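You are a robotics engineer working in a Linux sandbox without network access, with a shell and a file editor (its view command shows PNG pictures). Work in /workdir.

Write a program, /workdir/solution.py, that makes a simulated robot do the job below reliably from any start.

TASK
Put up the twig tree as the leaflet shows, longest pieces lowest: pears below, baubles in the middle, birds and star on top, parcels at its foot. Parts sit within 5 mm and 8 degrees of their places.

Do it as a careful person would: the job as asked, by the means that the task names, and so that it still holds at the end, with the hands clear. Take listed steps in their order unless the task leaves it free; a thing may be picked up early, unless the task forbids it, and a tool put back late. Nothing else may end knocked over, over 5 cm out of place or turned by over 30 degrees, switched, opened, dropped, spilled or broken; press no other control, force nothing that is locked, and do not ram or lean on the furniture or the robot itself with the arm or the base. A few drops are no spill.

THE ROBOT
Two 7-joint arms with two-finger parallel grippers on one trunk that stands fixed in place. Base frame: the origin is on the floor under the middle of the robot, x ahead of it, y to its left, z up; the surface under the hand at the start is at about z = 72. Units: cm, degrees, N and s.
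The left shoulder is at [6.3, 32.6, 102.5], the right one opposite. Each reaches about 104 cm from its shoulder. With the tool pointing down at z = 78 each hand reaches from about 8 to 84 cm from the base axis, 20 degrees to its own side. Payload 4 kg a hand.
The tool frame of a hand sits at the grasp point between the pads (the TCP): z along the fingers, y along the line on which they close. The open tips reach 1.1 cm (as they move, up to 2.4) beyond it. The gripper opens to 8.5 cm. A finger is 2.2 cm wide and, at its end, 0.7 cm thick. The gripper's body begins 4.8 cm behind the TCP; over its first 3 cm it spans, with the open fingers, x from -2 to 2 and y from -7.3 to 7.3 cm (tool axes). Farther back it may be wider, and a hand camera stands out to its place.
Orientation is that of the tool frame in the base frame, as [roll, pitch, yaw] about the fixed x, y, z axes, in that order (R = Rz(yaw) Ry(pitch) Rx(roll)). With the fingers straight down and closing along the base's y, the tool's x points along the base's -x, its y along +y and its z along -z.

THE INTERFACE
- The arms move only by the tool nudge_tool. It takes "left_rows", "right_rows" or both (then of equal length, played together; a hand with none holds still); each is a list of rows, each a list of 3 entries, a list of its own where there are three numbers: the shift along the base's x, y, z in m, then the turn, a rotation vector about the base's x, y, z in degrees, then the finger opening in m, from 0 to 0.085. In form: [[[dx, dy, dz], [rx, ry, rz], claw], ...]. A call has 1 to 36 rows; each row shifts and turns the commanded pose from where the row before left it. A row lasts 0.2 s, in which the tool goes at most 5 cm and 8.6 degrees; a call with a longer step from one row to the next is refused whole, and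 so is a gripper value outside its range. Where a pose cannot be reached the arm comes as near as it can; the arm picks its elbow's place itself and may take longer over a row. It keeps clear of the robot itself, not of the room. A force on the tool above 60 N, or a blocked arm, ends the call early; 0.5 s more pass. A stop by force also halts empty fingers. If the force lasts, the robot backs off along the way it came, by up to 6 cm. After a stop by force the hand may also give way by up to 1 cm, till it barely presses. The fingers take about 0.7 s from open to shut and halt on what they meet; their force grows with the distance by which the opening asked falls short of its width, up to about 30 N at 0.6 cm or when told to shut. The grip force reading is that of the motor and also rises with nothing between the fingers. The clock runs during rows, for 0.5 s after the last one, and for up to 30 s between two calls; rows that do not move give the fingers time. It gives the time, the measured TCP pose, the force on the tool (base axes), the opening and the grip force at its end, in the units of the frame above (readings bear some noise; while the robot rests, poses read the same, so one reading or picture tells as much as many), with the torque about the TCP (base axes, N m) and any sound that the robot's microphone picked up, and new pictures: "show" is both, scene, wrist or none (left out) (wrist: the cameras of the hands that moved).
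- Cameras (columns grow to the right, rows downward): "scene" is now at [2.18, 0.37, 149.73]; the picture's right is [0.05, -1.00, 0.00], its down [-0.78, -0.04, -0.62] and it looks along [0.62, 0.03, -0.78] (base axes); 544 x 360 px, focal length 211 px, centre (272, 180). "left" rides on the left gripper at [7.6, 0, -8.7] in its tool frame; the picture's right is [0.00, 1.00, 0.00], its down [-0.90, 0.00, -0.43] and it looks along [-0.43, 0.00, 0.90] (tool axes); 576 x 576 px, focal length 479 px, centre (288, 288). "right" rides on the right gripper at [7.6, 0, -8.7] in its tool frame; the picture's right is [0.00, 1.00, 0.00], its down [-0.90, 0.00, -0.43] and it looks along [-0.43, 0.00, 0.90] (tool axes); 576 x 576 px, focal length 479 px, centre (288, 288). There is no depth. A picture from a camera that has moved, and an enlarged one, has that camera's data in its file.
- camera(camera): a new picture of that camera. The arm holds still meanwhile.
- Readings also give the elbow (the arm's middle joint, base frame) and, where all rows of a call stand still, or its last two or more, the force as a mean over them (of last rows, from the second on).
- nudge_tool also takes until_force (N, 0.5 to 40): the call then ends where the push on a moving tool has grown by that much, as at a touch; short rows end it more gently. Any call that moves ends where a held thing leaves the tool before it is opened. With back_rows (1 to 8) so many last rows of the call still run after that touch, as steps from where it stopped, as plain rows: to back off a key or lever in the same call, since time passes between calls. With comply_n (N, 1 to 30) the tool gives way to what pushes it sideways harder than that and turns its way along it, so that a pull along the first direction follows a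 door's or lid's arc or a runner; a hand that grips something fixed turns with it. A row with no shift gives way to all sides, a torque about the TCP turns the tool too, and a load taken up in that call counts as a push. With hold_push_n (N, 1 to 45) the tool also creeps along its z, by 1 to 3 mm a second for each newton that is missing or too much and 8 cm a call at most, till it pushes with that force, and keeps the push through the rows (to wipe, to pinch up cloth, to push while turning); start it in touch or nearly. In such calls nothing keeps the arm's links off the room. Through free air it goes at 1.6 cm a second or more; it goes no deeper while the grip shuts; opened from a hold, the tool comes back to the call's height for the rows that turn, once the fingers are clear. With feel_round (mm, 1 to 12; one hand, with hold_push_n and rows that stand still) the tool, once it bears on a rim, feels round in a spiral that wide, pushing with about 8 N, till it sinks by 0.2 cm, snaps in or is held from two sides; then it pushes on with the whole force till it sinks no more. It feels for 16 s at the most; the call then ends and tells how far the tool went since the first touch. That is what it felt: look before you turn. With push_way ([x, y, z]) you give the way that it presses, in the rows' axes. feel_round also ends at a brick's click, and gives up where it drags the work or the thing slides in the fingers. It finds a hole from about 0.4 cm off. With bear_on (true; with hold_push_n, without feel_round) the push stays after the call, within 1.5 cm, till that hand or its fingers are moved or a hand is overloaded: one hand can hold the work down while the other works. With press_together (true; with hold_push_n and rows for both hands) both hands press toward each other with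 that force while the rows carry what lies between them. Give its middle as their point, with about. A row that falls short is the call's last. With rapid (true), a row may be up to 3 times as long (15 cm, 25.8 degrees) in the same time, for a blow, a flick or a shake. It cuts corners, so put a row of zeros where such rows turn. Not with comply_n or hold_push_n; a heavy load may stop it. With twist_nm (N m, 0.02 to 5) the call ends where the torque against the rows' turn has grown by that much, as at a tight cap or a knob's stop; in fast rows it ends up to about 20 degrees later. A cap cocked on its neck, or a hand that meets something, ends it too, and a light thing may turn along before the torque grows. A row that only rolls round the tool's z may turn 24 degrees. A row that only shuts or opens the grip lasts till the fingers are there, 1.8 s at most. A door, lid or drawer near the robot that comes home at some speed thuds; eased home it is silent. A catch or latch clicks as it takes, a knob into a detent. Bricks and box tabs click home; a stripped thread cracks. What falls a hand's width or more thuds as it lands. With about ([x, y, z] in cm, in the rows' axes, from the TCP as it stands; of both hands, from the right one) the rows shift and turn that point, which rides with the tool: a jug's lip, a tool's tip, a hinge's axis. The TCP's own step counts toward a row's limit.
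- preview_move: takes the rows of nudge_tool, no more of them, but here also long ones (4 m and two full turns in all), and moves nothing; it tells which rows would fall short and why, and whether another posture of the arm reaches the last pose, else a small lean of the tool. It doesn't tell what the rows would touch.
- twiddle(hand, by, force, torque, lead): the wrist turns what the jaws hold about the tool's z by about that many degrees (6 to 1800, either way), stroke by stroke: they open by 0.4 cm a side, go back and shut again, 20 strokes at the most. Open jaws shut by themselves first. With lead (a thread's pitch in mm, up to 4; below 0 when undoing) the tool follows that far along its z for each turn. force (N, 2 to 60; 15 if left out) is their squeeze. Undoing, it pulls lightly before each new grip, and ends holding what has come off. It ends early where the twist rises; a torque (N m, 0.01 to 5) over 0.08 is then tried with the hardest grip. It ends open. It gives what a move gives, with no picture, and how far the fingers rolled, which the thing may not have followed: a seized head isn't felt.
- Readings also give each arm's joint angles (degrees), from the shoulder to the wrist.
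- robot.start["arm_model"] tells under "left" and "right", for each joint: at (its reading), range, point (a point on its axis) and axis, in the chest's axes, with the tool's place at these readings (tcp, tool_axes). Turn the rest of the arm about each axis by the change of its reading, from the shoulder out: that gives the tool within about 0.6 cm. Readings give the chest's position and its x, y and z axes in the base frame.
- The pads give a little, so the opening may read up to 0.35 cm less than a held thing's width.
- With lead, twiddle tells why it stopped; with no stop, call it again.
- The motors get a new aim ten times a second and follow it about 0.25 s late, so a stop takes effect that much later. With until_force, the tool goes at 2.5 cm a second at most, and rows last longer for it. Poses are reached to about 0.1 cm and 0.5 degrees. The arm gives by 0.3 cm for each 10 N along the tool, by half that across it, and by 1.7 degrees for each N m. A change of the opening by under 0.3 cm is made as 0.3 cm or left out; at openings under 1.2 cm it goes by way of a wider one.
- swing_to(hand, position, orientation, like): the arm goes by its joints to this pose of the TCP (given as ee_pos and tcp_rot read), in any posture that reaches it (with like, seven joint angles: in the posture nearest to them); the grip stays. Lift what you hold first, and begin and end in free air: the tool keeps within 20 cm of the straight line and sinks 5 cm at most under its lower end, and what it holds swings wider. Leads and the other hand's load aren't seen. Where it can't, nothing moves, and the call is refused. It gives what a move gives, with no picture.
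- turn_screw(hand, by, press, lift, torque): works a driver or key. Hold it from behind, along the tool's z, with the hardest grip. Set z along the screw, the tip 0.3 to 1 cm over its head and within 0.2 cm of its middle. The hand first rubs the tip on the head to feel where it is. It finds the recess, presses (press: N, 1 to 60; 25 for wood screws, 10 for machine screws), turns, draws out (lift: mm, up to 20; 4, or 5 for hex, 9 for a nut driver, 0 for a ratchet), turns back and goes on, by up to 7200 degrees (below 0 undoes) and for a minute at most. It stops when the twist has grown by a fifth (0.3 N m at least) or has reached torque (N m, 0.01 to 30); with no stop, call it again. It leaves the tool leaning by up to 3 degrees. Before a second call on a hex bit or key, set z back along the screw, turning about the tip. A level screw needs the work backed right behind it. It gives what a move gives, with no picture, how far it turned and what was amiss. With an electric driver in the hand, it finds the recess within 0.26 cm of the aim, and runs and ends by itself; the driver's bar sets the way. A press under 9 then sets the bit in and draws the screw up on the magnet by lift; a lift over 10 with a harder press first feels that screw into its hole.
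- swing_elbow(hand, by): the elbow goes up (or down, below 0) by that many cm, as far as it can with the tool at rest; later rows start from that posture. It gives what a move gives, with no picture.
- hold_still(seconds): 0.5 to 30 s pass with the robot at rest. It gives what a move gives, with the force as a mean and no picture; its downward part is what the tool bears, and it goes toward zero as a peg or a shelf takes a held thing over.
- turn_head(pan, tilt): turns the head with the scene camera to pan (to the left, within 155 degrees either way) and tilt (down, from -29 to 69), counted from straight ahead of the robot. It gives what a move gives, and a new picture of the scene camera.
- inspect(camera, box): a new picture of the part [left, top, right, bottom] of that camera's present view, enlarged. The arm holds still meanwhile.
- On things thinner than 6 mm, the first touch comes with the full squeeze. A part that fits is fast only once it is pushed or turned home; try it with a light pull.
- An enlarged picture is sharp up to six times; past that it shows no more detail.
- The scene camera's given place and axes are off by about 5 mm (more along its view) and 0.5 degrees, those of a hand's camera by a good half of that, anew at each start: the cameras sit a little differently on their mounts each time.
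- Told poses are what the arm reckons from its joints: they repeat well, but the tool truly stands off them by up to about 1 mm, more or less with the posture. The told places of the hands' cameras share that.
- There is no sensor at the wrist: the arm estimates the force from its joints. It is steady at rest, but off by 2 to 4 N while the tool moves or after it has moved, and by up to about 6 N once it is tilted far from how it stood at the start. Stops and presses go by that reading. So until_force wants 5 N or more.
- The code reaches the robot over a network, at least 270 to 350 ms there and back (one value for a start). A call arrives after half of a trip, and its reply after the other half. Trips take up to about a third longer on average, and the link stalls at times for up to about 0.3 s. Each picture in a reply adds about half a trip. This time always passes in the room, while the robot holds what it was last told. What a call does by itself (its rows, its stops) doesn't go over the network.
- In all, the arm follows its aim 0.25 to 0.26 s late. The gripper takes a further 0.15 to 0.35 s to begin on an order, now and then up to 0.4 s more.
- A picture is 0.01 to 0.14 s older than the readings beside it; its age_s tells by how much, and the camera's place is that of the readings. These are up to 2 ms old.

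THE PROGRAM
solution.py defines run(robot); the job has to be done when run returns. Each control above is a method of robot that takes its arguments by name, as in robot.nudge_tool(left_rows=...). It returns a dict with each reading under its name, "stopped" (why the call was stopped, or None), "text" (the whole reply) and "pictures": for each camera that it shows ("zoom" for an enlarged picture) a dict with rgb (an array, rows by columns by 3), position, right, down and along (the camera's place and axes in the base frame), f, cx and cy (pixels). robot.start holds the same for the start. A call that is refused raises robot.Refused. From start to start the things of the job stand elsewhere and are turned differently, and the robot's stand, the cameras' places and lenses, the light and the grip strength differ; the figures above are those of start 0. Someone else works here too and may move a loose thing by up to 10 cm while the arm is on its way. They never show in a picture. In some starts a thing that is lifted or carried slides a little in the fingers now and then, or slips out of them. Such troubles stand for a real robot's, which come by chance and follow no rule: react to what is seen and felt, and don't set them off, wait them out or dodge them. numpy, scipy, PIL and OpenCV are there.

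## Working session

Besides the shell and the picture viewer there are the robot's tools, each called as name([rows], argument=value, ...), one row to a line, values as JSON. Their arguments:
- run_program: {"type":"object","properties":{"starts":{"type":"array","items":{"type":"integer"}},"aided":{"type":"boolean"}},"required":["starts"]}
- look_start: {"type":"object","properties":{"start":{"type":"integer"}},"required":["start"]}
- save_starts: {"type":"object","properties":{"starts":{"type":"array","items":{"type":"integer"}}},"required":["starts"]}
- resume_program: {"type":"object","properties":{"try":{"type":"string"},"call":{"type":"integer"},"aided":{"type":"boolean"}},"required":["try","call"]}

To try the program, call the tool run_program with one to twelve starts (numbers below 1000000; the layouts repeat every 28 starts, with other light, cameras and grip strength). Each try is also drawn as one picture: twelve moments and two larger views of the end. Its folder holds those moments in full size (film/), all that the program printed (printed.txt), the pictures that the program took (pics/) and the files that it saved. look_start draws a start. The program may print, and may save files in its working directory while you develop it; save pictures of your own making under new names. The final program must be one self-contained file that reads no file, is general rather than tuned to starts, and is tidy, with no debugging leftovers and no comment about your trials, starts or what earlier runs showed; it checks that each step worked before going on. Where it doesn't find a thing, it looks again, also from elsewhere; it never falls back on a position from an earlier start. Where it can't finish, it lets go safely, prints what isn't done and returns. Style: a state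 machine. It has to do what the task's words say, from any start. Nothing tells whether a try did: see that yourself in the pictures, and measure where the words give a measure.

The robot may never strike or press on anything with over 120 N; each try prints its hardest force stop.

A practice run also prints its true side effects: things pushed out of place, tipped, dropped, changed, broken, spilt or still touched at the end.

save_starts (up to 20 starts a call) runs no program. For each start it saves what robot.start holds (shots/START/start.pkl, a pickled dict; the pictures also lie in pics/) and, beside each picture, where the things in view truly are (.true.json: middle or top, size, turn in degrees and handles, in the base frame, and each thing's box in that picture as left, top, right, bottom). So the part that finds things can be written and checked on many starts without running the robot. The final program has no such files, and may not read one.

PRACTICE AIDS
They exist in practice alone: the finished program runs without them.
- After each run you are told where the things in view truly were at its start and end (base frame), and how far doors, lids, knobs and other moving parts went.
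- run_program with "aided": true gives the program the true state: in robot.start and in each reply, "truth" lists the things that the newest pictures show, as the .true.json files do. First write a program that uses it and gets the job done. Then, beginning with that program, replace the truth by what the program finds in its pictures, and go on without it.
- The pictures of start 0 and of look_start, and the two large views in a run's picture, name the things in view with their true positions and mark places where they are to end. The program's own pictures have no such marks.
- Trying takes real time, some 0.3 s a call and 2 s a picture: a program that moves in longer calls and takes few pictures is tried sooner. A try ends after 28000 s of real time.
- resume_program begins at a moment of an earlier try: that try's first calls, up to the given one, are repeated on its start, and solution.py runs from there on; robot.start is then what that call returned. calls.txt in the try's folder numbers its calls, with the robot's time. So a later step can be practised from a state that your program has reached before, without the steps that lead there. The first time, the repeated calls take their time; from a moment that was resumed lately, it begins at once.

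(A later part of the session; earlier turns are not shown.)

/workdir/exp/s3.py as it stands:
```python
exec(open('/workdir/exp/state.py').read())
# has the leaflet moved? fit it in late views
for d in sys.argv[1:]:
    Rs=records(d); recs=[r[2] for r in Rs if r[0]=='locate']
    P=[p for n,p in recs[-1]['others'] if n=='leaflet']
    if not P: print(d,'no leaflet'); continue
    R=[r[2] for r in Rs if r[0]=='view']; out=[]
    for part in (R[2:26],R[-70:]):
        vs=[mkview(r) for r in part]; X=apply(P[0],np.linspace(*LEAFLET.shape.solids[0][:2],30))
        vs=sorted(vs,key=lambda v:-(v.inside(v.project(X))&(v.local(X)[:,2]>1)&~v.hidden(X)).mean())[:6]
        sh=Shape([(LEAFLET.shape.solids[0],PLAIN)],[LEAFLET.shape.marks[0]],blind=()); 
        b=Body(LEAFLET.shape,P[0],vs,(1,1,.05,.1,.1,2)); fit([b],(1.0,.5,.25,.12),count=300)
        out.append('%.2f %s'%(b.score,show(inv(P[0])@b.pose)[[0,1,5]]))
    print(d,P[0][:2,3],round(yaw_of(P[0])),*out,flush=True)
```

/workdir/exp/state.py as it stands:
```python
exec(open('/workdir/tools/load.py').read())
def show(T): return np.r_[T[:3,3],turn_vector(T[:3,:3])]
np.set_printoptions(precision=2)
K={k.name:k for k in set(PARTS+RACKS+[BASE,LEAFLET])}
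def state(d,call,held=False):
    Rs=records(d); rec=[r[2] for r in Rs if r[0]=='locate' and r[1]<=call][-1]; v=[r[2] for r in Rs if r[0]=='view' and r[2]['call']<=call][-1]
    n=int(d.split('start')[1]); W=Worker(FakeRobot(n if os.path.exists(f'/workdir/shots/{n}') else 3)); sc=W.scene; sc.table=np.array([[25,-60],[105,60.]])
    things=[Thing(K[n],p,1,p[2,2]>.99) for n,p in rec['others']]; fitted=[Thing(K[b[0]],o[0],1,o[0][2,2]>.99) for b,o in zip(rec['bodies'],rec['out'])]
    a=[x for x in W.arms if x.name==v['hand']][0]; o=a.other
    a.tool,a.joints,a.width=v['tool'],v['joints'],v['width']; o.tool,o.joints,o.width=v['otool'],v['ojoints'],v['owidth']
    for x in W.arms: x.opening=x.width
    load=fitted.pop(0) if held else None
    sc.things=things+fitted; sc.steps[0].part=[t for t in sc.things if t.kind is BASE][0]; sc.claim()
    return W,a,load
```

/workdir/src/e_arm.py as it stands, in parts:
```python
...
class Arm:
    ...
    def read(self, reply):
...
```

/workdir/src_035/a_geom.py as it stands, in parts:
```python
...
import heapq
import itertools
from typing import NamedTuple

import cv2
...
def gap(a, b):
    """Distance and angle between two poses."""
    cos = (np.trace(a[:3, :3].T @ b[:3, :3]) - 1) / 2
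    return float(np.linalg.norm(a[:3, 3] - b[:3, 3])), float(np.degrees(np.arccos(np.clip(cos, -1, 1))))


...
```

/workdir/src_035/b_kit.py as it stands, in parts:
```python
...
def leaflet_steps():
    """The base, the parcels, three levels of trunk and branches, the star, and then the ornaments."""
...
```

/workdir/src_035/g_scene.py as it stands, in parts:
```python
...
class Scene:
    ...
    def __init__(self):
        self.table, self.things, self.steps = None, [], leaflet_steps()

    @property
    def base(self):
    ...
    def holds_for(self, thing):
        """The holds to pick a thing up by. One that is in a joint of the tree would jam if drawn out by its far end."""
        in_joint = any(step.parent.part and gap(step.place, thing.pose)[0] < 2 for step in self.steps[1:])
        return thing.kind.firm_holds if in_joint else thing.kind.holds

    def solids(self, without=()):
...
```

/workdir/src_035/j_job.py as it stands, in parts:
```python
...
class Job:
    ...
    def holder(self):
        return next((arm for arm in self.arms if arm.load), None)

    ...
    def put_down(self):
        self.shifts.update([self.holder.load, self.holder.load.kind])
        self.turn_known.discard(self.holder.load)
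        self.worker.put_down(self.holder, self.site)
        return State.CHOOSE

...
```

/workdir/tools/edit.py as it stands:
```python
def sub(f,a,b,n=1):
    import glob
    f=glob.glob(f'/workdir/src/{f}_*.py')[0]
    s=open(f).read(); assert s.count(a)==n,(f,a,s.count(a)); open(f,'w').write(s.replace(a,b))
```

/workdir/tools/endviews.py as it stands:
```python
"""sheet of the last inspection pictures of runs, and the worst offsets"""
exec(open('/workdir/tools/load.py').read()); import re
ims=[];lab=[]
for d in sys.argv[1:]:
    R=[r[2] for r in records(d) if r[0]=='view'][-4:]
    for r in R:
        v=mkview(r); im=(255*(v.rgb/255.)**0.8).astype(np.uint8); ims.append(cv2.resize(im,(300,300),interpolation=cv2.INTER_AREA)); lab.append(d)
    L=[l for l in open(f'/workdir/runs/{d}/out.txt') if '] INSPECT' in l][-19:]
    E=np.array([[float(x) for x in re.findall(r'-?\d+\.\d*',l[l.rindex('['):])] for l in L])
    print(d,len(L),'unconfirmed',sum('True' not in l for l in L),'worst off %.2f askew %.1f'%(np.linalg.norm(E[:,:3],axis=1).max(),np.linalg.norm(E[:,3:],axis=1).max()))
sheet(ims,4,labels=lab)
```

```bash
cd /workdir; head -30 src/a_geom.py; python3 - <<'EOF'
exec(open('tools/edit.py').read())
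sub('g','''        self.table, self.things, self.steps = None, [], leaflet_steps()
''','''        self.table, self.things, self.steps = None, [], leaflet_steps()
        self.poor_spots = collections.defaultdict(list)
''')
sub('g','''        """The holds to pick a thing up by. One that is in a joint of the tree would jam if drawn out by its far end."""
        in_joint = any(step.parent.part and gap(step.place, thing.pose)[0] < 2 for step in self.steps[1:])
        return thing.kind.firm_holds if in_joint else thing.kind.holds
''','''        """The holds to pick a thing up by; dearer on the spots that have served poorly.
        A thing that is in a joint of the tree would jam if drawn out by its far end."""
        in_joint = any(step.parent.part and gap(step.place, thing.pose)[0] < 2 for step in self.steps[1:])
        holds = thing.kind.firm_holds if in_joint else thing.kind.holds
        for spot in self.poor_spots[thing.kind]:
            holds = [hold._replace(cost=hold.cost + 1.5 * (math.dist(hold.spot, spot) < 0.1)) for hold in holds]
        return holds
''')
sub('j','''        self.shifts.update([self.holder.load, self.holder.load.kind])
        self.turn_known.discard(self.holder.load)
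''','''        part = self.holder.load
        if self.step:
            self.scene.poor_spots[part.kind].append(self.pick.hold.spot)
        self.shifts.update([part, part.kind])
        self.turn_known.discard(part)
''')
sub('a','import itertools\n','import itertools\nimport math\n')
EOF
python3 tools/build.py; (timeout 550 python3 tools/fake.py 6 2>&1 | tail -5)
```

```text
"""Puts up the twig tree.

The hands' cameras survey the table, and shape models of the kit are fitted to their pictures. Each part is then
picked up, handed over or laid anew if need be, lined up over its place while the other hand watches, pushed home
and checked. `Job`, at the end of this file, is the state machine that runs it all.
"""

import collections
import enum
import functools
import heapq
import itertools
from typing import NamedTuple

import cv2
import numpy as np
from scipy import ndimage
from scipy.spatial import ConvexHull
from scipy.spatial.distance import cdist
from scipy.spatial.transform import Rotation

cv2.setNumThreads(1)


class Trouble(Exception):
    """A step did not work out."""


# ---------------------------------------------------------------------------
# Geometry. Lengths are in cm, angles in degrees; a pose is a 4 x 4 matrix.
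2864 lines
6 21s [65.  3.] [57.  1.] put 3 ho 3 swing4 rows2684 elbow34 cal5 insp44 The tree is up.
```

run_program(starts=[370,398,361,362,363,364,365,366,367,368,369,371])

```text
start 370: the program ran to its end; ended at 1322 s after 609 calls; force stops 0; side effects: none; picture: runs/037_start370/film.png
truly, at the start (base frame, cm): tree base middle [64.6, 3.4, 74.6], turned 114.0 degrees; tiny parcel middle [48.4, -31.3, 73.2], turned -121.0 degrees; tiny parcel middle [41.6, -33.8, 73.2], turned -24.0 degrees; tiny parcel middle [42.1, -14.5, 73.2], turned -57.0 degrees; long trunk piece middle [68.3, -15.3, 76.6], turned -98.0 degrees; long branch middle [45.2, -6.0, 73.1], turned -77.0 degrees; tree pear middle [62.1, -26.6, 73.9], turned -77.0 degrees; long branch middle [83.8, 36.4, 73.1], turned 11.0 degrees; tree pear middle [65.6, -33.2, 73.9], turned -92.0 degrees; medium trunk piece middle [53.8, -13.4, 75.9], turned -98.0 degrees; medium branch middle [70.6, 34.8, 73.3], turned -171.0 degrees; tree bauble middle [73.7, -25.0, 73.2], turned -117.0 degrees; medium branch middle [59.9, 18.4, 72.9], turned -19.0 degrees; tree bauble middle [85.6, -33.7, 73.2], turned -105.0 degrees; short trunk piece middle [61.0, -14.3, 75.2], turned -98.0 degrees; short branch middle [82.3, 24.2, 73.1], turned -25.0 degrees
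truly, at the end (base frame, cm): tree base middle [57.0, 1.8, 74.6], turned 118.0 degrees; tiny parcel middle [62.0, -1.0, 74.6], turned 28.0 degrees; tiny parcel middle [62.0, 4.4, 74.6], turned 28.0 degrees; tiny parcel middle [57.4, 7.5, 74.6], turned 28.0 degrees; long trunk piece middle [57.0, 1.8, 79.6], turned -62.0 degrees; long branch middle [54.1, 7.2, 84.8], turned 118.0 degrees; tree pear middle [52.2, 10.7, 88.6], turned -40.0 degrees; long branch middle [60.0, -3.6, 84.8], turned -62.0 degrees; tree pear middle [61.9, -7.1, 88.6], turned 98.0 degrees; medium trunk piece middle [57.0, 1.8, 85.3], turned 28.0 degrees; medium branch middle [52.5, -0.6, 89.9], turned -152.0 degrees; tree bauble middle [49.9, -2.1, 92.9], turned 78.0 degrees; medium branch middle [61.6, 4.2, 89.9], turned 28.0 degrees; tree bauble middle [64.2, 5.7, 92.9], turned -101.0 degrees; short trunk piece middle [57.0, 1.8, 89.6], turned -62.0 degrees; short branch middle [55.1, 5.5, 93.5], turned 118.0 degrees
The tree is up.

start 398: the program ran to its end; ended at 1451 s after 666 calls; force stops 0; side effects: none; picture: runs/037_start398/film.png
truly, at the start (base frame, cm): tree base middle [64.6, 3.4, 74.6], turned 114.0 degrees; tiny parcel middle [48.4, -31.3, 73.2], turned -121.0 degrees; tiny parcel middle [41.6, -33.8, 73.2], turned -24.0 degrees; tiny parcel middle [42.1, -14.5, 73.2], turned -57.0 degrees; long trunk piece middle [68.3, -15.3, 76.6], turned -98.0 degrees; long branch middle [45.2, -6.0, 73.1], turned -77.0 degrees; tree pear middle [62.1, -26.6, 73.9], turned -77.0 degrees; long branch middle [83.8, 36.4, 73.1], turned 11.0 degrees; tree pear middle [65.6, -33.2, 73.9], turned -92.0 degrees; medium trunk piece middle [53.8, -13.4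, 75.9], turned -98.0 degrees; medium branch middle [70.6, 34.8, 73.3], turned -171.0 degrees; tree bauble middle [73.7, -25.0, 73.2], turned -117.0 degrees; medium branch middle [59.9, 18.4, 72.9], turned -19.0 degrees; tree bauble middle [85.6, -33.7, 73.2], turned -105.0 degrees; short trunk piece middle [61.0, -14.3, 75.2], turned -98.0 degrees; short branch middle [82.3, 24.2, 73.1], turned -25.0 degrees
truly, at the end (base frame, cm): tree base middle [57.2, 1.9, 74.6], turned 118.0 degrees; tiny parcel middle [62.1, -1.0, 74.6], turned 27.0 degrees; tiny parcel middle [62.1, 4.4, 74.6], turned 28.0 degrees; tiny parcel middle [57.6, 7.5, 74.6], turned -152.0 degrees; long trunk piece middle [57.1, 1.9, 79.6], turned -62.0 degrees; long branch middle [60.0, -3.5, 84.8], turned -62.0 degrees; tree pear middle [61.8, -7.1, 88.6], turned -144.0 degrees; long branch middle [54.3, 7.3, 84.8], turned 118.0 degrees; tree pear middle [52.4, 10.9, 88.6], turned 93.0 degrees; medium trunk piece middle [57.1, 1.9, 85.3], turned 28.0 degrees; medium branch middle [52.6, -0.5, 89.9], turned -152.0 degrees; tree bauble middle [49.9, -1.9, 92.9], turned -92.0 degrees; medium branch middle [61.7, 4.3, 89.9], turned 28.0 degrees; tree bauble middle [64.4, 5.7, 92.9], turned -58.0 degrees; short trunk piece middle [57.2, 1.9, 89.6], turned -62.0 degrees; short branch middle [59.1, -1.8, 93.5], turned -62.0 degrees
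The tree is up.

start 361: the program ran to its end; ended at 1167 s after 538 calls; force stops 0; side effects: none; picture: runs/037_start361/film.png
truly, at the start (base frame, cm): tree base middle [65.2, 7.0, 74.6], turned 26.0 degrees; tiny parcel middle [46.6, -25.0, 73.2], turned -127.0 degrees; tiny parcel middle [57.7, -33.6, 73.2], turned -107.0 degrees; tiny parcel middle [33.7, -3.9, 73.2], turned 113.0 degrees; long trunk piece middle [66.1, -11.9, 76.6], turned -94.0 degrees; long branch middle [43.8, 12.8, 73.1], turned 59.0 degrees; tree pear middle [68.6, -22.2, 73.9], turned -160.0 degrees; long branch middle [61.4, 35.1, 75.7], turned 91.0 degrees; tree pear middle [74.0, -34.6, 73.9], turned -114.0 degrees; medium trunk piece middle [46.9, -10.6, 75.3], turned 1.0 degrees; medium branch middle [61.9, 45.6, 73.3], turned 129.0 degrees; tree bauble middle [74.8, -20.6, 73.2], turned -83.0 degrees; medium branch middle [74.4, 33.5, 72.9], turned 139.0 degrees; tree bauble middle [80.1, -22.9, 73.2], turned -128.0 degrees; short trunk piece middle [58.7, -11.4, 75.2], turned -94.0 degrees; short branch middle [43.8, 39.1, 73.1], turned 133.0 degrees
truly, at the end (base frame, cm): tree base middle [53.7, 5.6, 74.6], turned 30.0 degrees; tiny parcel middle [51.0, 0.5, 74.6], turned -60.0 degrees; tiny parcel middle [56.5, 0.8, 74.6], turned -150.0 degrees; tiny parcel middle [59.3, 5.4, 74.6], turned 120.0 degrees; long trunk piece middle [53.7, 5.6, 79.6], turned -149.0 degrees; long branch middle [58.9, 8.7, 84.8], turned 31.0 degrees; tree pear middle [45.0, 0.4, 88.6], turned -96.0 degrees; long branch middle [48.4, 2.5, 84.8], turned -149.0 degrees; tree pear middle [62.4, 10.7, 88.6], turned -111.0 degrees; medium trunk piece middle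 [53.7, 5.6, 85.3], turned 121.0 degrees; medium branch middle [56.3, 1.1, 89.9], turned -59.0 degrees; tree bauble middle [49.5, 12.6, 92.9], turned -103.0 degrees; medium branch middle [51.0, 10.0, 89.9], turned 121.0 degrees; tree bauble middle [57.8, -1.5, 92.9], turned -150.0 degrees; short trunk piece middle [53.6, 5.6, 89.6], turned -149.0 degrees; short branch middle [50.0, 3.5, 93.5], turned -149.0 degrees
The tree is up.

start 362: the program ran to its end; ended at 1243 s after 564 calls; force stops 0; side effects: none; picture: runs/037_start362/film.png
truly, at the start (base frame, cm): tree base middle [59.2, -0.8, 74.6], turned 54.0 degrees; tiny parcel middle [52.1, -31.6, 73.2], turned -133.0 degrees; tiny parcel middle [58.8, -33.8, 73.2], turned 108.0 degrees; tiny parcel middle [46.8, -23.9, 73.2], turned 8.0 degrees; long trunk piece middle [68.5, -15.6, 76.0], turned 14.0 degrees; long branch middle [60.5, 12.8, 72.9], turned 165.0 degrees; tree pear middle [64.9, -30.0, 73.9], turned 175.0 degrees; long branch middle [40.3, 25.8, 73.1], turned 157.0 degrees; tree pear middle [69.5, -41.8, 73.9], turned 130.0 degrees; medium trunk piece middle [42.6, -12.6, 75.3], turned 57.0 degrees; medium branch middle [42.1, 1.5, 72.9], turned -138.0 degrees; tree bauble middle [78.7, -29.5, 73.2], turned -64.0 degrees; medium branch middle [79.9, 28.8, 73.3], turned -135.0 degrees; tree bauble middle [83.3, -37.3, 73.2], turned -85.0 degrees; short trunk piece middle [59.5, -20.5, 75.2], turned -90.0 degrees; short branch middle [63.9, 25.0, 73.1], turned 27.0 degrees
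truly, at the end (base frame, cm): tree base middle [59.2, -0.8, 74.6], turned 54.0 degrees; tiny parcel middle [58.8, -6.4, 74.6], turned -37.0 degrees; tiny parcel middle [63.7, -4.1, 74.6], turned -37.0 degrees; tiny parcel middle [64.4, 1.3, 74.6], turned -36.0 degrees; long trunk piece middle [59.2, -0.8, 79.6], turned 54.0 degrees; long branch middle [62.8, 4.2, 84.8], turned 54.0 degrees; tree pear middle [53.3, -8.9, 88.6], turned 60.0 degrees; long branch middle [55.6, -5.7, 84.8], turned -126.0 degrees; tree pear middle [65.2, 7.5, 88.6], turned 67.0 degrees; medium trunk piece middle [59.2, -0.7, 85.3], turned 144.0 degrees; medium branch middle [63.4, -3.7, 89.9], turned -36.0 degrees; tree bauble middle [52.6, 4.0, 92.9], turned -99.0 degrees; medium branch middle [55.0, 2.2, 89.9], turned 144.0 degrees; tree bauble middle [65.8, -5.5, 92.9], turned -41.0 degrees; short trunk piece middle [59.2, -0.7, 89.6], turned -126.0 degrees; short branch middle [56.7, -4.1, 93.5], turned -126.0 degrees
The tree is up.

start 363: the program ran to its end; ended at 1311 s after 630 calls; force stops 0; side effects: none; picture: runs/037_start363/film.png
truly, at the start (base frame, cm): tree base middle [63.5, -6.8, 74.6], turned -177.0 degrees; tiny parcel middle [48.0, -27.2, 73.2], turned 112.0 degrees; tiny parcel middle [47.8, -36.5, 73.2], turned -14.0 degrees; tiny parcel middle [33.6, -18.6, 73.2], turned -47.0 degrees; long trunk piece middle [66.9, -20.5, 76.6], turned -90.0 degrees; long branch middle [51.8, 33.0, 73.1], turned 146.0 degrees; tree pear middle [63.9, -29.9, 73.9], turned -38.0 degrees; long branch middle [74.8, 32.4, 73.1], turned -108.0 degrees; tree pear middle [54.8, -35.1, 73.9], turned -147.0 degrees; medium trunk piece middle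 [41.4, -17.5, 75.3], turned -164.0 degrees; medium branch middle [67.8, 10.8, 72.9], turned 12.0 degrees; tree bauble middle [75.3, -29.0, 73.2], turned 166.0 degrees; medium branch middle [50.8, 11.6, 73.3], turned -10.0 degrees; tree bauble middle [73.9, -39.5, 73.2], turned 119.0 degrees; short trunk piece middle [59.5, -20.5, 75.2], turned -90.0 degrees; short branch middle [50.6, -12.3, 73.1], turned -3.0 degrees
truly, at the end (base frame, cm): tree base middle [58.0, -1.6, 74.6], turned -179.0 degrees; tiny parcel middle [62.8, 1.5, 74.6], turned -179.0 degrees; tiny parcel middle [57.9, 4.0, 74.6], turned -89.0 degrees; tiny parcel middle [53.2, 1.3, 74.6], turned 91.0 degrees; long trunk piece middle [58.0, -1.6, 79.6], turned -180.0 degrees; long branch middle [64.1, -1.6, 84.8], turned 0.0 degrees; tree pear middle [68.1, -1.5, 88.6], turned -67.0 degrees; long branch middle [51.9, -1.6, 84.8], turned -180.0 degrees; tree pear middle [47.8, -1.6, 88.6], turned -121.0 degrees; medium trunk piece middle [58.0, -1.6, 85.3], turned 90.0 degrees; medium branch middle [58.0, -6.7, 89.9], turned -90.0 degrees; tree bauble middle [58.0, 6.6, 92.9], turned -166.0 degrees; medium branch middle [58.0, 3.6, 89.9], turned 90.0 degrees; tree bauble middle [58.0, -9.7, 92.9], turned 56.0 degrees; short trunk piece middle [58.0, -1.6, 89.6], turned 180.0 degrees; short branch middle [62.2, -1.6, 93.5], turned 0.0 degrees
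The tree is up.

start 364: the program ran to its end; ended at 1497 s after 682 calls; force stops 0; side effects: none; picture: runs/037_start364/film.png
truly, at the start (base frame, cm): tree base middle [64.8, 12.7, 74.6], turned -92.0 degrees; tiny parcel middle [53.6, -21.6, 73.2], turned 170.0 degrees; tiny parcel middle [48.6, -27.9, 73.2], turned -141.0 degrees; tiny parcel middle [48.5, -0.5, 73.2], turned -41.0 degrees; long trunk piece middle [72.3, 2.6, 73.0], turned 25.0 degrees; long branch middle [57.9, 27.9, 73.1], turned -173.0 degrees; tree pear middle [68.5, -17.9, 73.9], turned 125.0 degrees; long branch middle [70.7, 53.4, 73.1], turned 63.0 degrees; tree pear middle [69.5, -23.4, 73.9], turned -37.0 degrees; medium trunk piece middle [58.8, -5.7, 75.9], turned -86.0 degrees; medium branch middle [46.1, 14.8, 72.9], turned -110.0 degrees; tree bauble middle [85.5, -16.5, 73.2], turned -118.0 degrees; medium branch middle [83.6, 37.6, 73.3], turned -156.0 degrees; tree bauble middle [74.8, -17.3, 73.2], turned 82.0 degrees; short trunk piece middle [66.1, -5.2, 75.2], turned -86.0 degrees; short branch middle [67.4, 27.8, 73.1], turned -58.0 degrees
truly, at the end (base frame, cm): tree base middle [47.2, 12.9, 74.6], turned -91.0 degrees; tiny parcel middle [44.3, 17.7, 74.6], turned 179.0 degrees; tiny parcel middle [41.6, 13.0, 74.6], turned -91.0 degrees; tiny parcel middle [44.1, 8.1, 74.6], turned 89.0 degrees; long trunk piece middle [47.2, 12.9, 79.6], turned -91.0 degrees; long branch middle [47.1, 6.8, 84.8], turned -91.0 degrees; tree pear middle [47.4, 23.0, 88.6], turned 92.0 degrees; long branch middle [47.3, 19.0, 84.8], turned 89.0 degrees; tree pear middle [47.0, 2.8, 88.6], turned -40.0 degrees; medium trunk piece middle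 [47.2, 12.9, 85.3], turned -1.0 degrees; medium branch middle [42.1, 13.0, 89.9], turned 179.0 degrees; tree bauble middle [39.1, 13.1, 92.9], turned -47.0 degrees; medium branch middle [52.4, 12.8, 89.9], turned -1.0 degrees; tree bauble middle [55.4, 12.7, 92.9], turned -145.0 degrees; short trunk piece middle [47.2, 12.9, 89.6], turned -91.0 degrees; short branch middle [47.3, 17.1, 93.5], turned 89.0 degrees
The tree is up.

start 365: the program ran to its end; ended at 1212 s after 577 calls; force stops 0; side effects: none; picture: runs/037_start365/film.png
truly, at the start (base frame, cm): tree base middle [43.1, 7.2, 74.6], turned 158.0 degrees; tiny parcel middle [52.2, -31.7, 73.2], turned -6.0 degrees; tiny parcel middle [48.1, -41.6, 73.2], turned -179.0 degrees; tiny parcel middle [53.3, -23.0, 73.2], turned -100.0 degrees; long trunk piece middle [65.6, -15.6, 76.0], turned 177.0 degrees; long branch middle [36.1, 32.7, 73.1], turned -69.0 degrees; tree pear middle [61.4, -22.8, 73.9], turned -84.0 degrees; long branch middle [40.8, 23.6, 73.1], turned 167.0 degrees; tree pear middle [65.4, -30.8, 73.9], turned -170.0 degrees; medium trunk piece middle [42.4, -10.4, 75.3], turned 51.0 degrees; medium branch middle [71.2, 23.9, 75.7], turned -90.0 degrees; tree bauble middle [67.3, -24.4, 73.2], turned -73.0 degrees; medium branch middle [73.0, -1.2, 72.9], turned -134.0 degrees; tree bauble middle [73.1, -16.5, 73.2], turned -90.0 degrees; short trunk piece middle [60.1, -10.2, 75.2], turned -89.0 degrees; short branch middle [62.5, 21.8, 73.1], turned 68.0 degrees
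truly, at the end (base frame, cm): tree base middle [43.1, 7.2, 74.6], turned 158.0 degrees; tiny parcel middle [48.6, 8.2, 74.6], turned 158.0 degrees; tiny parcel middle [45.2, 12.5, 74.6], turned 68.0 degrees; tiny parcel middle [39.8, 11.8, 74.6], turned 68.0 degrees; long trunk piece middle [43.1, 7.2, 79.6], turned 158.0 degrees; long branch middle [37.4, 9.5, 84.8], turned 158.0 degrees; tree pear middle [33.7, 11.0, 88.6], turned -74.0 degrees; long branch middle [48.7, 5.0, 84.8], turned -22.0 degrees; tree pear middle [52.5, 3.6, 88.6], turned 132.0 degrees; medium trunk piece middle [43.1, 7.3, 85.3], turned 68.0 degrees; medium branch middle [45.0, 12.0, 89.9], turned 68.0 degrees; tree bauble middle [46.0, 14.9, 92.9], turned 119.0 degrees; medium branch middle [41.2, 2.5, 89.9], turned -112.0 degrees; tree bauble middle [40.1, -0.4, 92.9], turned -54.0 degrees; short trunk piece middle [43.1, 7.3, 89.6], turned -21.0 degrees; short branch middle [39.2, 8.8, 93.5], turned 159.0 degrees
The tree is up.

start 366: the program ran to its end; ended at 1151 s after 538 calls; force stops 0; side effects: none; picture: runs/037_start366/film.png
truly, at the start (base frame, cm): tree base middle [58.3, -1.0, 74.6], turned -85.0 degrees; tiny parcel middle [48.6, -28.5, 73.2], turned -73.0 degrees; tiny parcel middle [37.8, -27.8, 73.2], turned 55.0 degrees; tiny parcel middle [54.2, -24.2, 73.2], turned -94.0 degrees; long trunk piece middle [66.7, -16.0, 76.6], turned -92.0 degrees; long branch middle [66.7, 15.0, 73.1], turned -74.0 degrees; tree pear middle [66.3, -22.8, 73.9], turned -27.0 degrees; long branch middle [42.4, 5.7, 73.1], turned 130.0 degrees; tree pear middle [63.6, -29.2, 73.9], turned 44.0 degrees; medium trunk piece middle [52.0, -15.5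, 75.9], turned -92.0 degrees; tree bauble middle [71.4, -26.3, 73.2], turned -82.0 degrees; medium branch middle [58.5, 41.7, 73.3], turned 13.0 degrees; tree bauble middle [84.9, -29.5, 73.2], turned -51.0 degrees; short trunk piece middle [59.3, -15.7, 75.2], turned -92.0 degrees; short branch middle [43.0, -11.7, 73.1], turned 159.0 degrees; tree bird middle [58.4, -26.9, 73.4], turned -88.0 degrees
truly, at the end (base frame, cm): tree base middle [58.3, -1.0, 74.6], turned -85.0 degrees; tiny parcel middle [55.0, 3.4, 74.6], turned 95.0 degrees; tiny parcel middle [52.8, -1.5, 74.6], turned -85.0 degrees; tiny parcel middle [55.7, -6.1, 74.6], turned -176.0 degrees; long trunk piece middle [58.4, -1.0, 79.6], turned -85.0 degrees; long branch middle [57.8, 5.0, 84.8], turned 95.0 degrees; tree pear middle [57.6, 9.1, 88.6], turned 167.0 degrees; long branch middle [58.8, -7.1, 84.8], turned -85.0 degrees; tree pear middle [59.2, -11.1, 88.6], turned -169.0 degrees; medium trunk piece middle [58.4, -1.0, 85.3], turned -176.0 degrees; medium branch middle [63.5, -0.6, 89.9], turned 4.0 degrees; tree bauble middle [50.2, -1.6, 92.9], turned -78.0 degrees; medium branch middle [53.2, -1.4, 89.9], turned -175.0 degrees; tree bauble middle [66.5, -0.3, 92.9], turned -23.0 degrees; short trunk piece middle [58.4, -1.0, 89.6], turned -86.0 degrees; short branch middle [58.0, 3.2, 93.5], turned 94.0 degrees
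The tree is up.

start 367: the program ran to its end; ended at 1342 s after 630 calls; force stops 0; side effects: none; picture: runs/037_start367/film.png
truly, at the start (base frame, cm): tree base middle [47.3, -8.0, 74.6], turned -3.0 degrees; tiny parcel middle [43.7, -24.0, 73.2], turned 122.0 degrees; tiny parcel middle [68.4, -53.2, 73.2], turned -160.0 degrees; tiny parcel middle [54.7, -34.9, 73.2], turned 168.0 degrees; long trunk piece middle [71.9, -25.5, 76.6], turned -90.0 degrees; long branch middle [54.6, 5.3, 73.1], turned -15.0 degrees; tree pear middle [69.3, -36.5, 73.9], turned -101.0 degrees; long branch middle [55.6, 26.3, 73.1], turned 94.0 degrees; tree pear middle [70.3, -45.0, 73.9], turned 135.0 degrees; medium trunk piece middle [51.2, -26.7, 75.3], turned -91.0 degrees; medium branch middle [77.1, 5.1, 72.9], turned 57.0 degrees; medium branch middle [57.5, -14.4, 73.3], turned 83.0 degrees; tree bauble middle [85.8, -40.8, 73.2], turned -58.0 degrees; short trunk piece middle [72.8, -15.1, 74.6], turned -20.0 degrees; short branch middle [43.6, 2.6, 73.1], turned -70.0 degrees; tree bird middle [73.9, -38.0, 73.4], turned -74.0 degrees
truly, at the end (base frame, cm): tree base middle [47.3, -8.0, 74.6], turned -3.0 degrees; tiny parcel middle [42.4, -10.8, 74.6], turned -3.0 degrees; tiny parcel middle [47.0, -13.7, 74.6], turned -93.0 degrees; tiny parcel middle [51.9, -11.3, 74.6], turned 177.0 degrees; long trunk piece middle [47.3, -8.0, 79.6], turned -3.0 degrees; long branch middle [41.2, -7.7, 84.8], turned 177.0 degrees; tree pear middle [37.2, -7.4, 88.6], turned 96.0 degrees; long branch middle [53.4, -8.4, 84.8], turned -3.0 degrees; tree pear middle [57.4, -8.6, 88.6], turned 17.0 degrees; medium trunk piece middle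 [47.3, -8.0, 85.3], turned -94.0 degrees; medium branch middle [47.6, -2.9, 89.9], turned 86.0 degrees; tree bauble middle [47.8, 0.2, 92.9], turned -134.0 degrees; medium branch middle [47.0, -13.2, 89.9], turned -93.0 degrees; tree bauble middle [46.8, -16.2, 92.9], turned -22.0 degrees; short trunk piece middle [47.3, -8.0, 89.6], turned 176.0 degrees; short branch middle [43.1, -7.7, 93.5], turned 176.0 degrees
The tree is up.

start 368: the program ran to its end; ended at 1274 s after 586 calls; force stops 0; side effects: none; picture: runs/037_start368/film.png
truly, at the start (base frame, cm): tree base middle [67.4, 5.3, 74.6], turned -87.0 degrees; tiny parcel middle [68.1, -25.0, 73.2], turned 162.0 degrees; tiny parcel middle [44.2, -32.0, 73.2], turned -169.0 degrees; tiny parcel middle [56.9, -26.1, 73.2], turned -117.0 degrees; long trunk piece middle [59.6, -10.8, 76.6], turned -88.0 degrees; long branch middle [70.4, 36.8, 73.1], turned -119.0 degrees; tree pear middle [77.4, -17.5, 73.9], turned 120.0 degrees; long branch middle [46.6, 2.9, 73.1], turned -180.0 degrees; tree pear middle [55.4, -37.3, 73.9], turned 68.0 degrees; medium trunk piece middle [41.0, -14.3, 75.3], turned 24.0 degrees; medium branch middle [49.5, 14.8, 73.3], turned 16.0 degrees; tree bauble middle [69.6, -19.5, 73.2], turned -71.0 degrees; medium branch middle [79.4, -4.6, 72.9], turned 51.0 degrees; tree bauble middle [71.2, -30.8, 73.2], turned -58.0 degrees; short trunk piece middle [52.2, -11.1, 75.2], turned -88.0 degrees; short branch middle [47.6, 26.4, 73.1], turned -128.0 degrees
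truly, at the end (base frame, cm): tree base middle [56.0, 3.6, 74.6], turned -85.0 degrees; tiny parcel middle [52.6, 8.1, 74.6], turned -85.0 degrees; tiny parcel middle [50.4, 3.2, 74.6], turned 95.0 degrees; tiny parcel middle [53.4, -1.4, 74.6], turned 5.0 degrees; long trunk piece middle [56.0, 3.6, 79.6], turned 96.0 degrees; long branch middle [56.6, -2.5, 84.8], turned -84.0 degrees; tree pear middle [55.0, 13.7, 88.6], turned 141.0 degrees; long branch middle [55.4, 9.7, 84.8], turned 96.0 degrees; tree pear middle [56.9, -6.4, 88.6], turned 28.0 degrees; medium trunk piece middle [56.0, 3.6, 85.3], turned 5.0 degrees; medium branch middle [61.1, 4.1, 89.9], turned 5.0 degrees; tree bauble middle [64.2, 4.4, 92.9], turned 34.0 degrees; medium branch middle [50.9, 3.2, 89.9], turned -175.0 degrees; tree bauble middle [47.9, 2.9, 92.9], turned -76.0 degrees; short trunk piece middle [56.0, 3.6, 89.6], turned -85.0 degrees; short branch middle [55.6, 7.8, 93.5], turned 95.0 degrees
The tree is up.

start 369: the program ran to its end; ended at 1277 s after 592 calls; force stops 0; side effects: none; picture: runs/037_start369/film.png
truly, at the start (base frame, cm): tree base middle [67.9, 3.3, 74.6], turned 34.0 degrees; tiny parcel middle [39.2, -24.2, 73.2], turned -77.0 degrees; tiny parcel middle [48.4, -30.0, 73.2], turned -100.0 degrees; tiny parcel middle [52.7, -24.1, 73.2], turned -179.0 degrees; long trunk piece middle [72.3, -16.1, 76.6], turned -91.0 degrees; long branch middle [71.7, 34.4, 73.1], turned 78.0 degrees; tree pear middle [70.9, -26.6, 73.9], turned -154.0 degrees; long branch middle [65.3, 37.5, 73.1], turned -100.0 degrees; tree pear middle [74.9, -40.4, 73.9], turned -24.0 degrees; medium trunk piece middle [43.7, -10.4, 75.3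], turned 62.0 degrees; medium branch middle [53.4, 2.5, 72.9], turned -98.0 degrees; tree bauble middle [76.3, -27.5, 73.2], turned -95.0 degrees; medium branch middle [79.7, 18.9, 73.0], turned -6.0 degrees; tree bauble middle [77.5, -34.5, 73.2], turned -71.0 degrees; short trunk piece middle [52.0, -9.2, 74.6], turned -179.0 degrees; short branch middle [82.8, 24.8, 73.3], turned -117.0 degrees
truly, at the end (base frame, cm): tree base middle [54.4, 3.8, 74.6], turned 37.0 degrees; tiny parcel middle [52.4, -1.5, 74.6], turned 127.0 degrees; tiny parcel middle [57.8, -0.7, 74.6], turned -144.0 degrees; tiny parcel middle [60.0, 4.2, 74.6], turned 127.0 degrees; long trunk piece middle [54.4, 3.8, 79.6], turned 36.0 degrees; long branch middle [49.5, 0.2, 84.8], turned -144.0 degrees; tree pear middle [46.3, -2.2, 88.6], turned -63.0 degrees; long branch middle [59.3, 7.4, 84.8], turned 36.0 degrees; tree pear middle [62.6, 9.8, 88.6], turned -110.0 degrees; medium trunk piece middle [54.4, 3.8, 85.3], turned 126.0 degrees; medium branch middle [51.4, 7.9, 89.9], turned 126.0 degrees; tree bauble middle [49.6, 10.4, 92.9], turned 12.0 degrees; medium branch middle [57.5, -0.4, 89.9], turned -54.0 degrees; tree bauble middle [59.3, -2.8, 92.9], turned 20.0 degrees; short trunk piece middle [54.4, 3.8, 89.6], turned 36.0 degrees; short branch middle [57.8, 6.2, 93.5], turned 36.0 degrees
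The tree is up.

start 371: the program ran to its end; ended at 1364 s after 606 calls; force stops 0; side effects: none; picture: runs/037_start371/film.png
truly, at the start (base frame, cm): tree base middle [70.9, -6.0, 74.6], turned -87.0 degrees; tiny parcel middle [62.6, -32.7, 73.2], turned -58.0 degrees; tiny parcel middle [51.9, -39.8, 73.2], turned -80.0 degrees; tiny parcel middle [50.8, -27.9, 73.2], turned 16.0 degrees; long trunk piece middle [76.9, -20.5, 76.6], turned -90.0 degrees; long branch middle [49.9, 10.1, 73.1], turned -48.0 degrees; tree pear middle [77.6, -29.4, 73.9], turned 8.0 degrees; long branch middle [53.3, -4.2, 73.1], turned 171.0 degrees; tree pear middle [76.2, -34.5, 73.9], turned 26.0 degrees; medium trunk piece middle [51.4, -12.2, 75.3], turned -96.0 degrees; tree bauble middle [87.8, -29.6, 73.2], turned 4.0 degrees; medium branch middle [71.7, 30.6, 72.9], turned -8.0 degrees; tree bauble middle [90.9, -40.5, 73.2], turned 162.0 degrees; short trunk piece middle [69.5, -20.5, 75.2], turned -90.0 degrees; short branch middle [69.6, 5.9, 73.1], turned -11.0 degrees; tree bird middle [71.6, -29.5, 73.4], turned -163.0 degrees
truly, at the end (base frame, cm): tree base middle [53.5, -6.2, 74.6], turned -90.0 degrees; tiny parcel middle [50.5, -1.5, 74.6], turned -90.0 degrees; tiny parcel middle [47.9, -6.2, 74.6], turned 0.0 degrees; tiny parcel middle [50.6, -11.0, 74.6], turned 90.0 degrees; long trunk piece middle [53.5, -6.2, 79.6], turned -90.0 degrees; long branch middle [53.5, -0.1, 84.8], turned 90.0 degrees; tree pear middle [53.5, 3.9, 88.6], turned 31.0 degrees; long branch middle [53.5, -12.3, 84.8], turned -90.0 degrees; tree pear middle [53.5, -16.4, 88.6], turned -136.0 degrees; medium trunk piece middle [53.5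, -6.2, 85.3], turned -1.0 degrees; medium branch middle [48.4, -6.2, 89.9], turned 180.0 degrees; tree bauble middle [61.7, -6.2, 92.9], turned 93.0 degrees; medium branch middle [58.7, -6.3, 89.9], turned -1.0 degrees; tree bauble middle [45.4, -6.1, 92.9], turned -105.0 degrees; short trunk piece middle [53.5, -6.2, 89.6], turned -91.0 degrees; short branch middle [53.5, -10.4, 93.5], turned -91.0 degrees
The tree is up.
```

```bash
cd /workdir; R=$(ls runs | grep ^037); for d in $R; do echo == $d; grep "TROUBLE\|lift 13" runs/$d/out.txt | cut -c1-150; done; python3 exp/s3.py $R; python3 tools/endviews.py $R
```

```text
== 037_start361
== 037_start362
[127 302s r420 c47] !! TROUBLE the fingers missed the purple parcel 
[130 311s r429 c48] !! TROUBLE the purple parcel is not where it was 
== 037_start363
[163 370s r459 c55] !! TROUBLE a move was stopped: stopped in row 5 (right hand): the held thing left the tool; the commanded pose is now the measured
== 037_start364
[138 311s r409 c44] !! TROUBLE the fingers missed the white parcel 
[141 320s r416 c45] !! TROUBLE the white parcel is not where it was 
[230 536s r669 c61] !! TROUBLE a move was stopped: stopped in row 11 (right hand): the held thing left the tool; the commanded pose is now the measure
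[632 1368s r1544 c103] !! TROUBLE the bird is not where it was 
== 037_start365
[267 565s r727 c54] !! TROUBLE the medium branch is not where it was 
== 037_start366
[480 1023s r1258 c78] !! TROUBLE the right elbow has swung the wrong way 
== 037_start367
[367 781s r961 c82] !! TROUBLE the short branch is not where it was 
[385 830s r1001 c89] !! TROUBLE the left elbow has swung the wrong way 
== 037_start368
[122 289s r399 c49] !! TROUBLE the star is not where it was 
== 037_start369
[110 255s r364 c45] !! TROUBLE the medium branch is not where it was 
[307 658s r838 c73] !! TROUBLE the medium branch is not where it was 
== 037_start370
[314 684s r878 c68] !! TROUBLE the short branch is not where it was 
[327 710s r904 c70] lift 13 -0.18584921956062317 [0. 3. 0.]
[399 878s r1085 c79] !! TROUBLE the star is not where it was 
[510 1107s r1265 c88] !! TROUBLE the fingers missed the bauble 
[513 1116s r1271 c88] !! TROUBLE the bauble is not where it was 
== 037_start371
[166 398s r479 c49] !! TROUBLE the fingers missed the red parcel 
[169 404s r485 c49] !! TROUBLE the red parcel is not where it was 
[365 826s r1011 c85] !! TROUBLE the short branch is not where it was 
[413 944s r1135 c97] !! TROUBLE the left elbow has swung the wrong way 
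== 037_start398
[126 290s r399 c40] !! TROUBLE a move was stopped: stopped in row 1 (right hand): the held thing left the tool; the commanded pose is now the measured
[238 523s r688 c64] !! TROUBLE the long branch is not where it was 
[419 907s r1104 c83] lift 13 -0.3360447883605957 [0. 3. 0.]
[551 1174s r1333 c92] !! TROUBLE a move was stopped: stopped in row 14 (right hand): the held thing left the tool; the commanded pose is now the measu
037_start361 [79.11  3.51] 1 0.52 [-0.05  0.1   0.28] 0.54 [ 0.11 -0.8   0.06]
037_start362 [80.15 -5.06] 0 0.71 [-0.16 -0.04 -0.01] 0.62 [-0.13 -0.61 -0.02]
037_start363 [ 79.39 -11.97] -1 0.72 [-0.05  0.05 -0.19] 0.71 [0.11 0.01 0.02]
037_start364 [85.21 10.1 ] 0 0.71 [-0.11 -0.04  0.05] 0.68 [ 0.16 -0.21 -0.33]
037_start365 [79.99  6.22] 0 0.62 [-0.13 -0.13  0.21] 0.68 [ 0.26  0.18 -0.7 ]
037_start366 [80.05  1.26] 0 0.64 [-0.14  0.11  0.01] 0.64 [ 0.05 -1.12 -0.28]
037_start367 [ 84.18 -11.49] 1 0.58 [-0.15  0.05 -0.19] 0.49 [ 0.26 -0.56  0.35]
037_start368 [85.02 -0.89] 0 0.56 [-0.05  0.11 -0.3 ] 0.62 [-0.09 -0.09 -0.15]
037_start369 [84.06 -2.7 ] 1 0.66 [-0.13 -0.08 -0.2 ] 0.77 [-0.2   0.14 -0.07]
037_start370 [80.04 -0.02] 0 0.71 [-0.12 -0.02 -0.04] 0.62 [-0.06 -0.58 -0.06]
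037_start371 [90.21 -4.94] 0 0.71 [-0.14 -0.01  0.17] 0.53 [-0.14 -0.22  0.29]
037_start398 [80.02 -0.02] 0 0.56 [-0.2   0.02 -0.45] 0.70 [-0.18 -0.08 -0.01]
037_start361 19 unconfirmed 0 worst off 0.15 askew 2.4
037_start362 19 unconfirmed 0 worst off 0.14 askew 1.9
037_start363 19 unconfirmed 0 worst off 0.14 askew 1.7
037_start364 19 unconfirmed 0 worst off 0.14 askew 1.6
037_start365 19 unconfirmed 0 worst off 0.13 askew 1.8
037_start366 19 unconfirmed 0 worst off 0.12 askew 1.9
037_start367 19 unconfirmed 0 worst off 0.16 askew 2.2
037_start368 19 unconfirmed 0 worst off 0.13 askew 1.8
037_start369 19 unconfirmed 0 worst off 0.14 askew 1.9
037_start370 19 unconfirmed 0 worst off 0.14 askew 2.1
037_start371 19 unconfirmed 0 worst off 0.17 askew 2.0
037_start398 19 unconfirmed 0 worst off 0.14 askew 2.2
```

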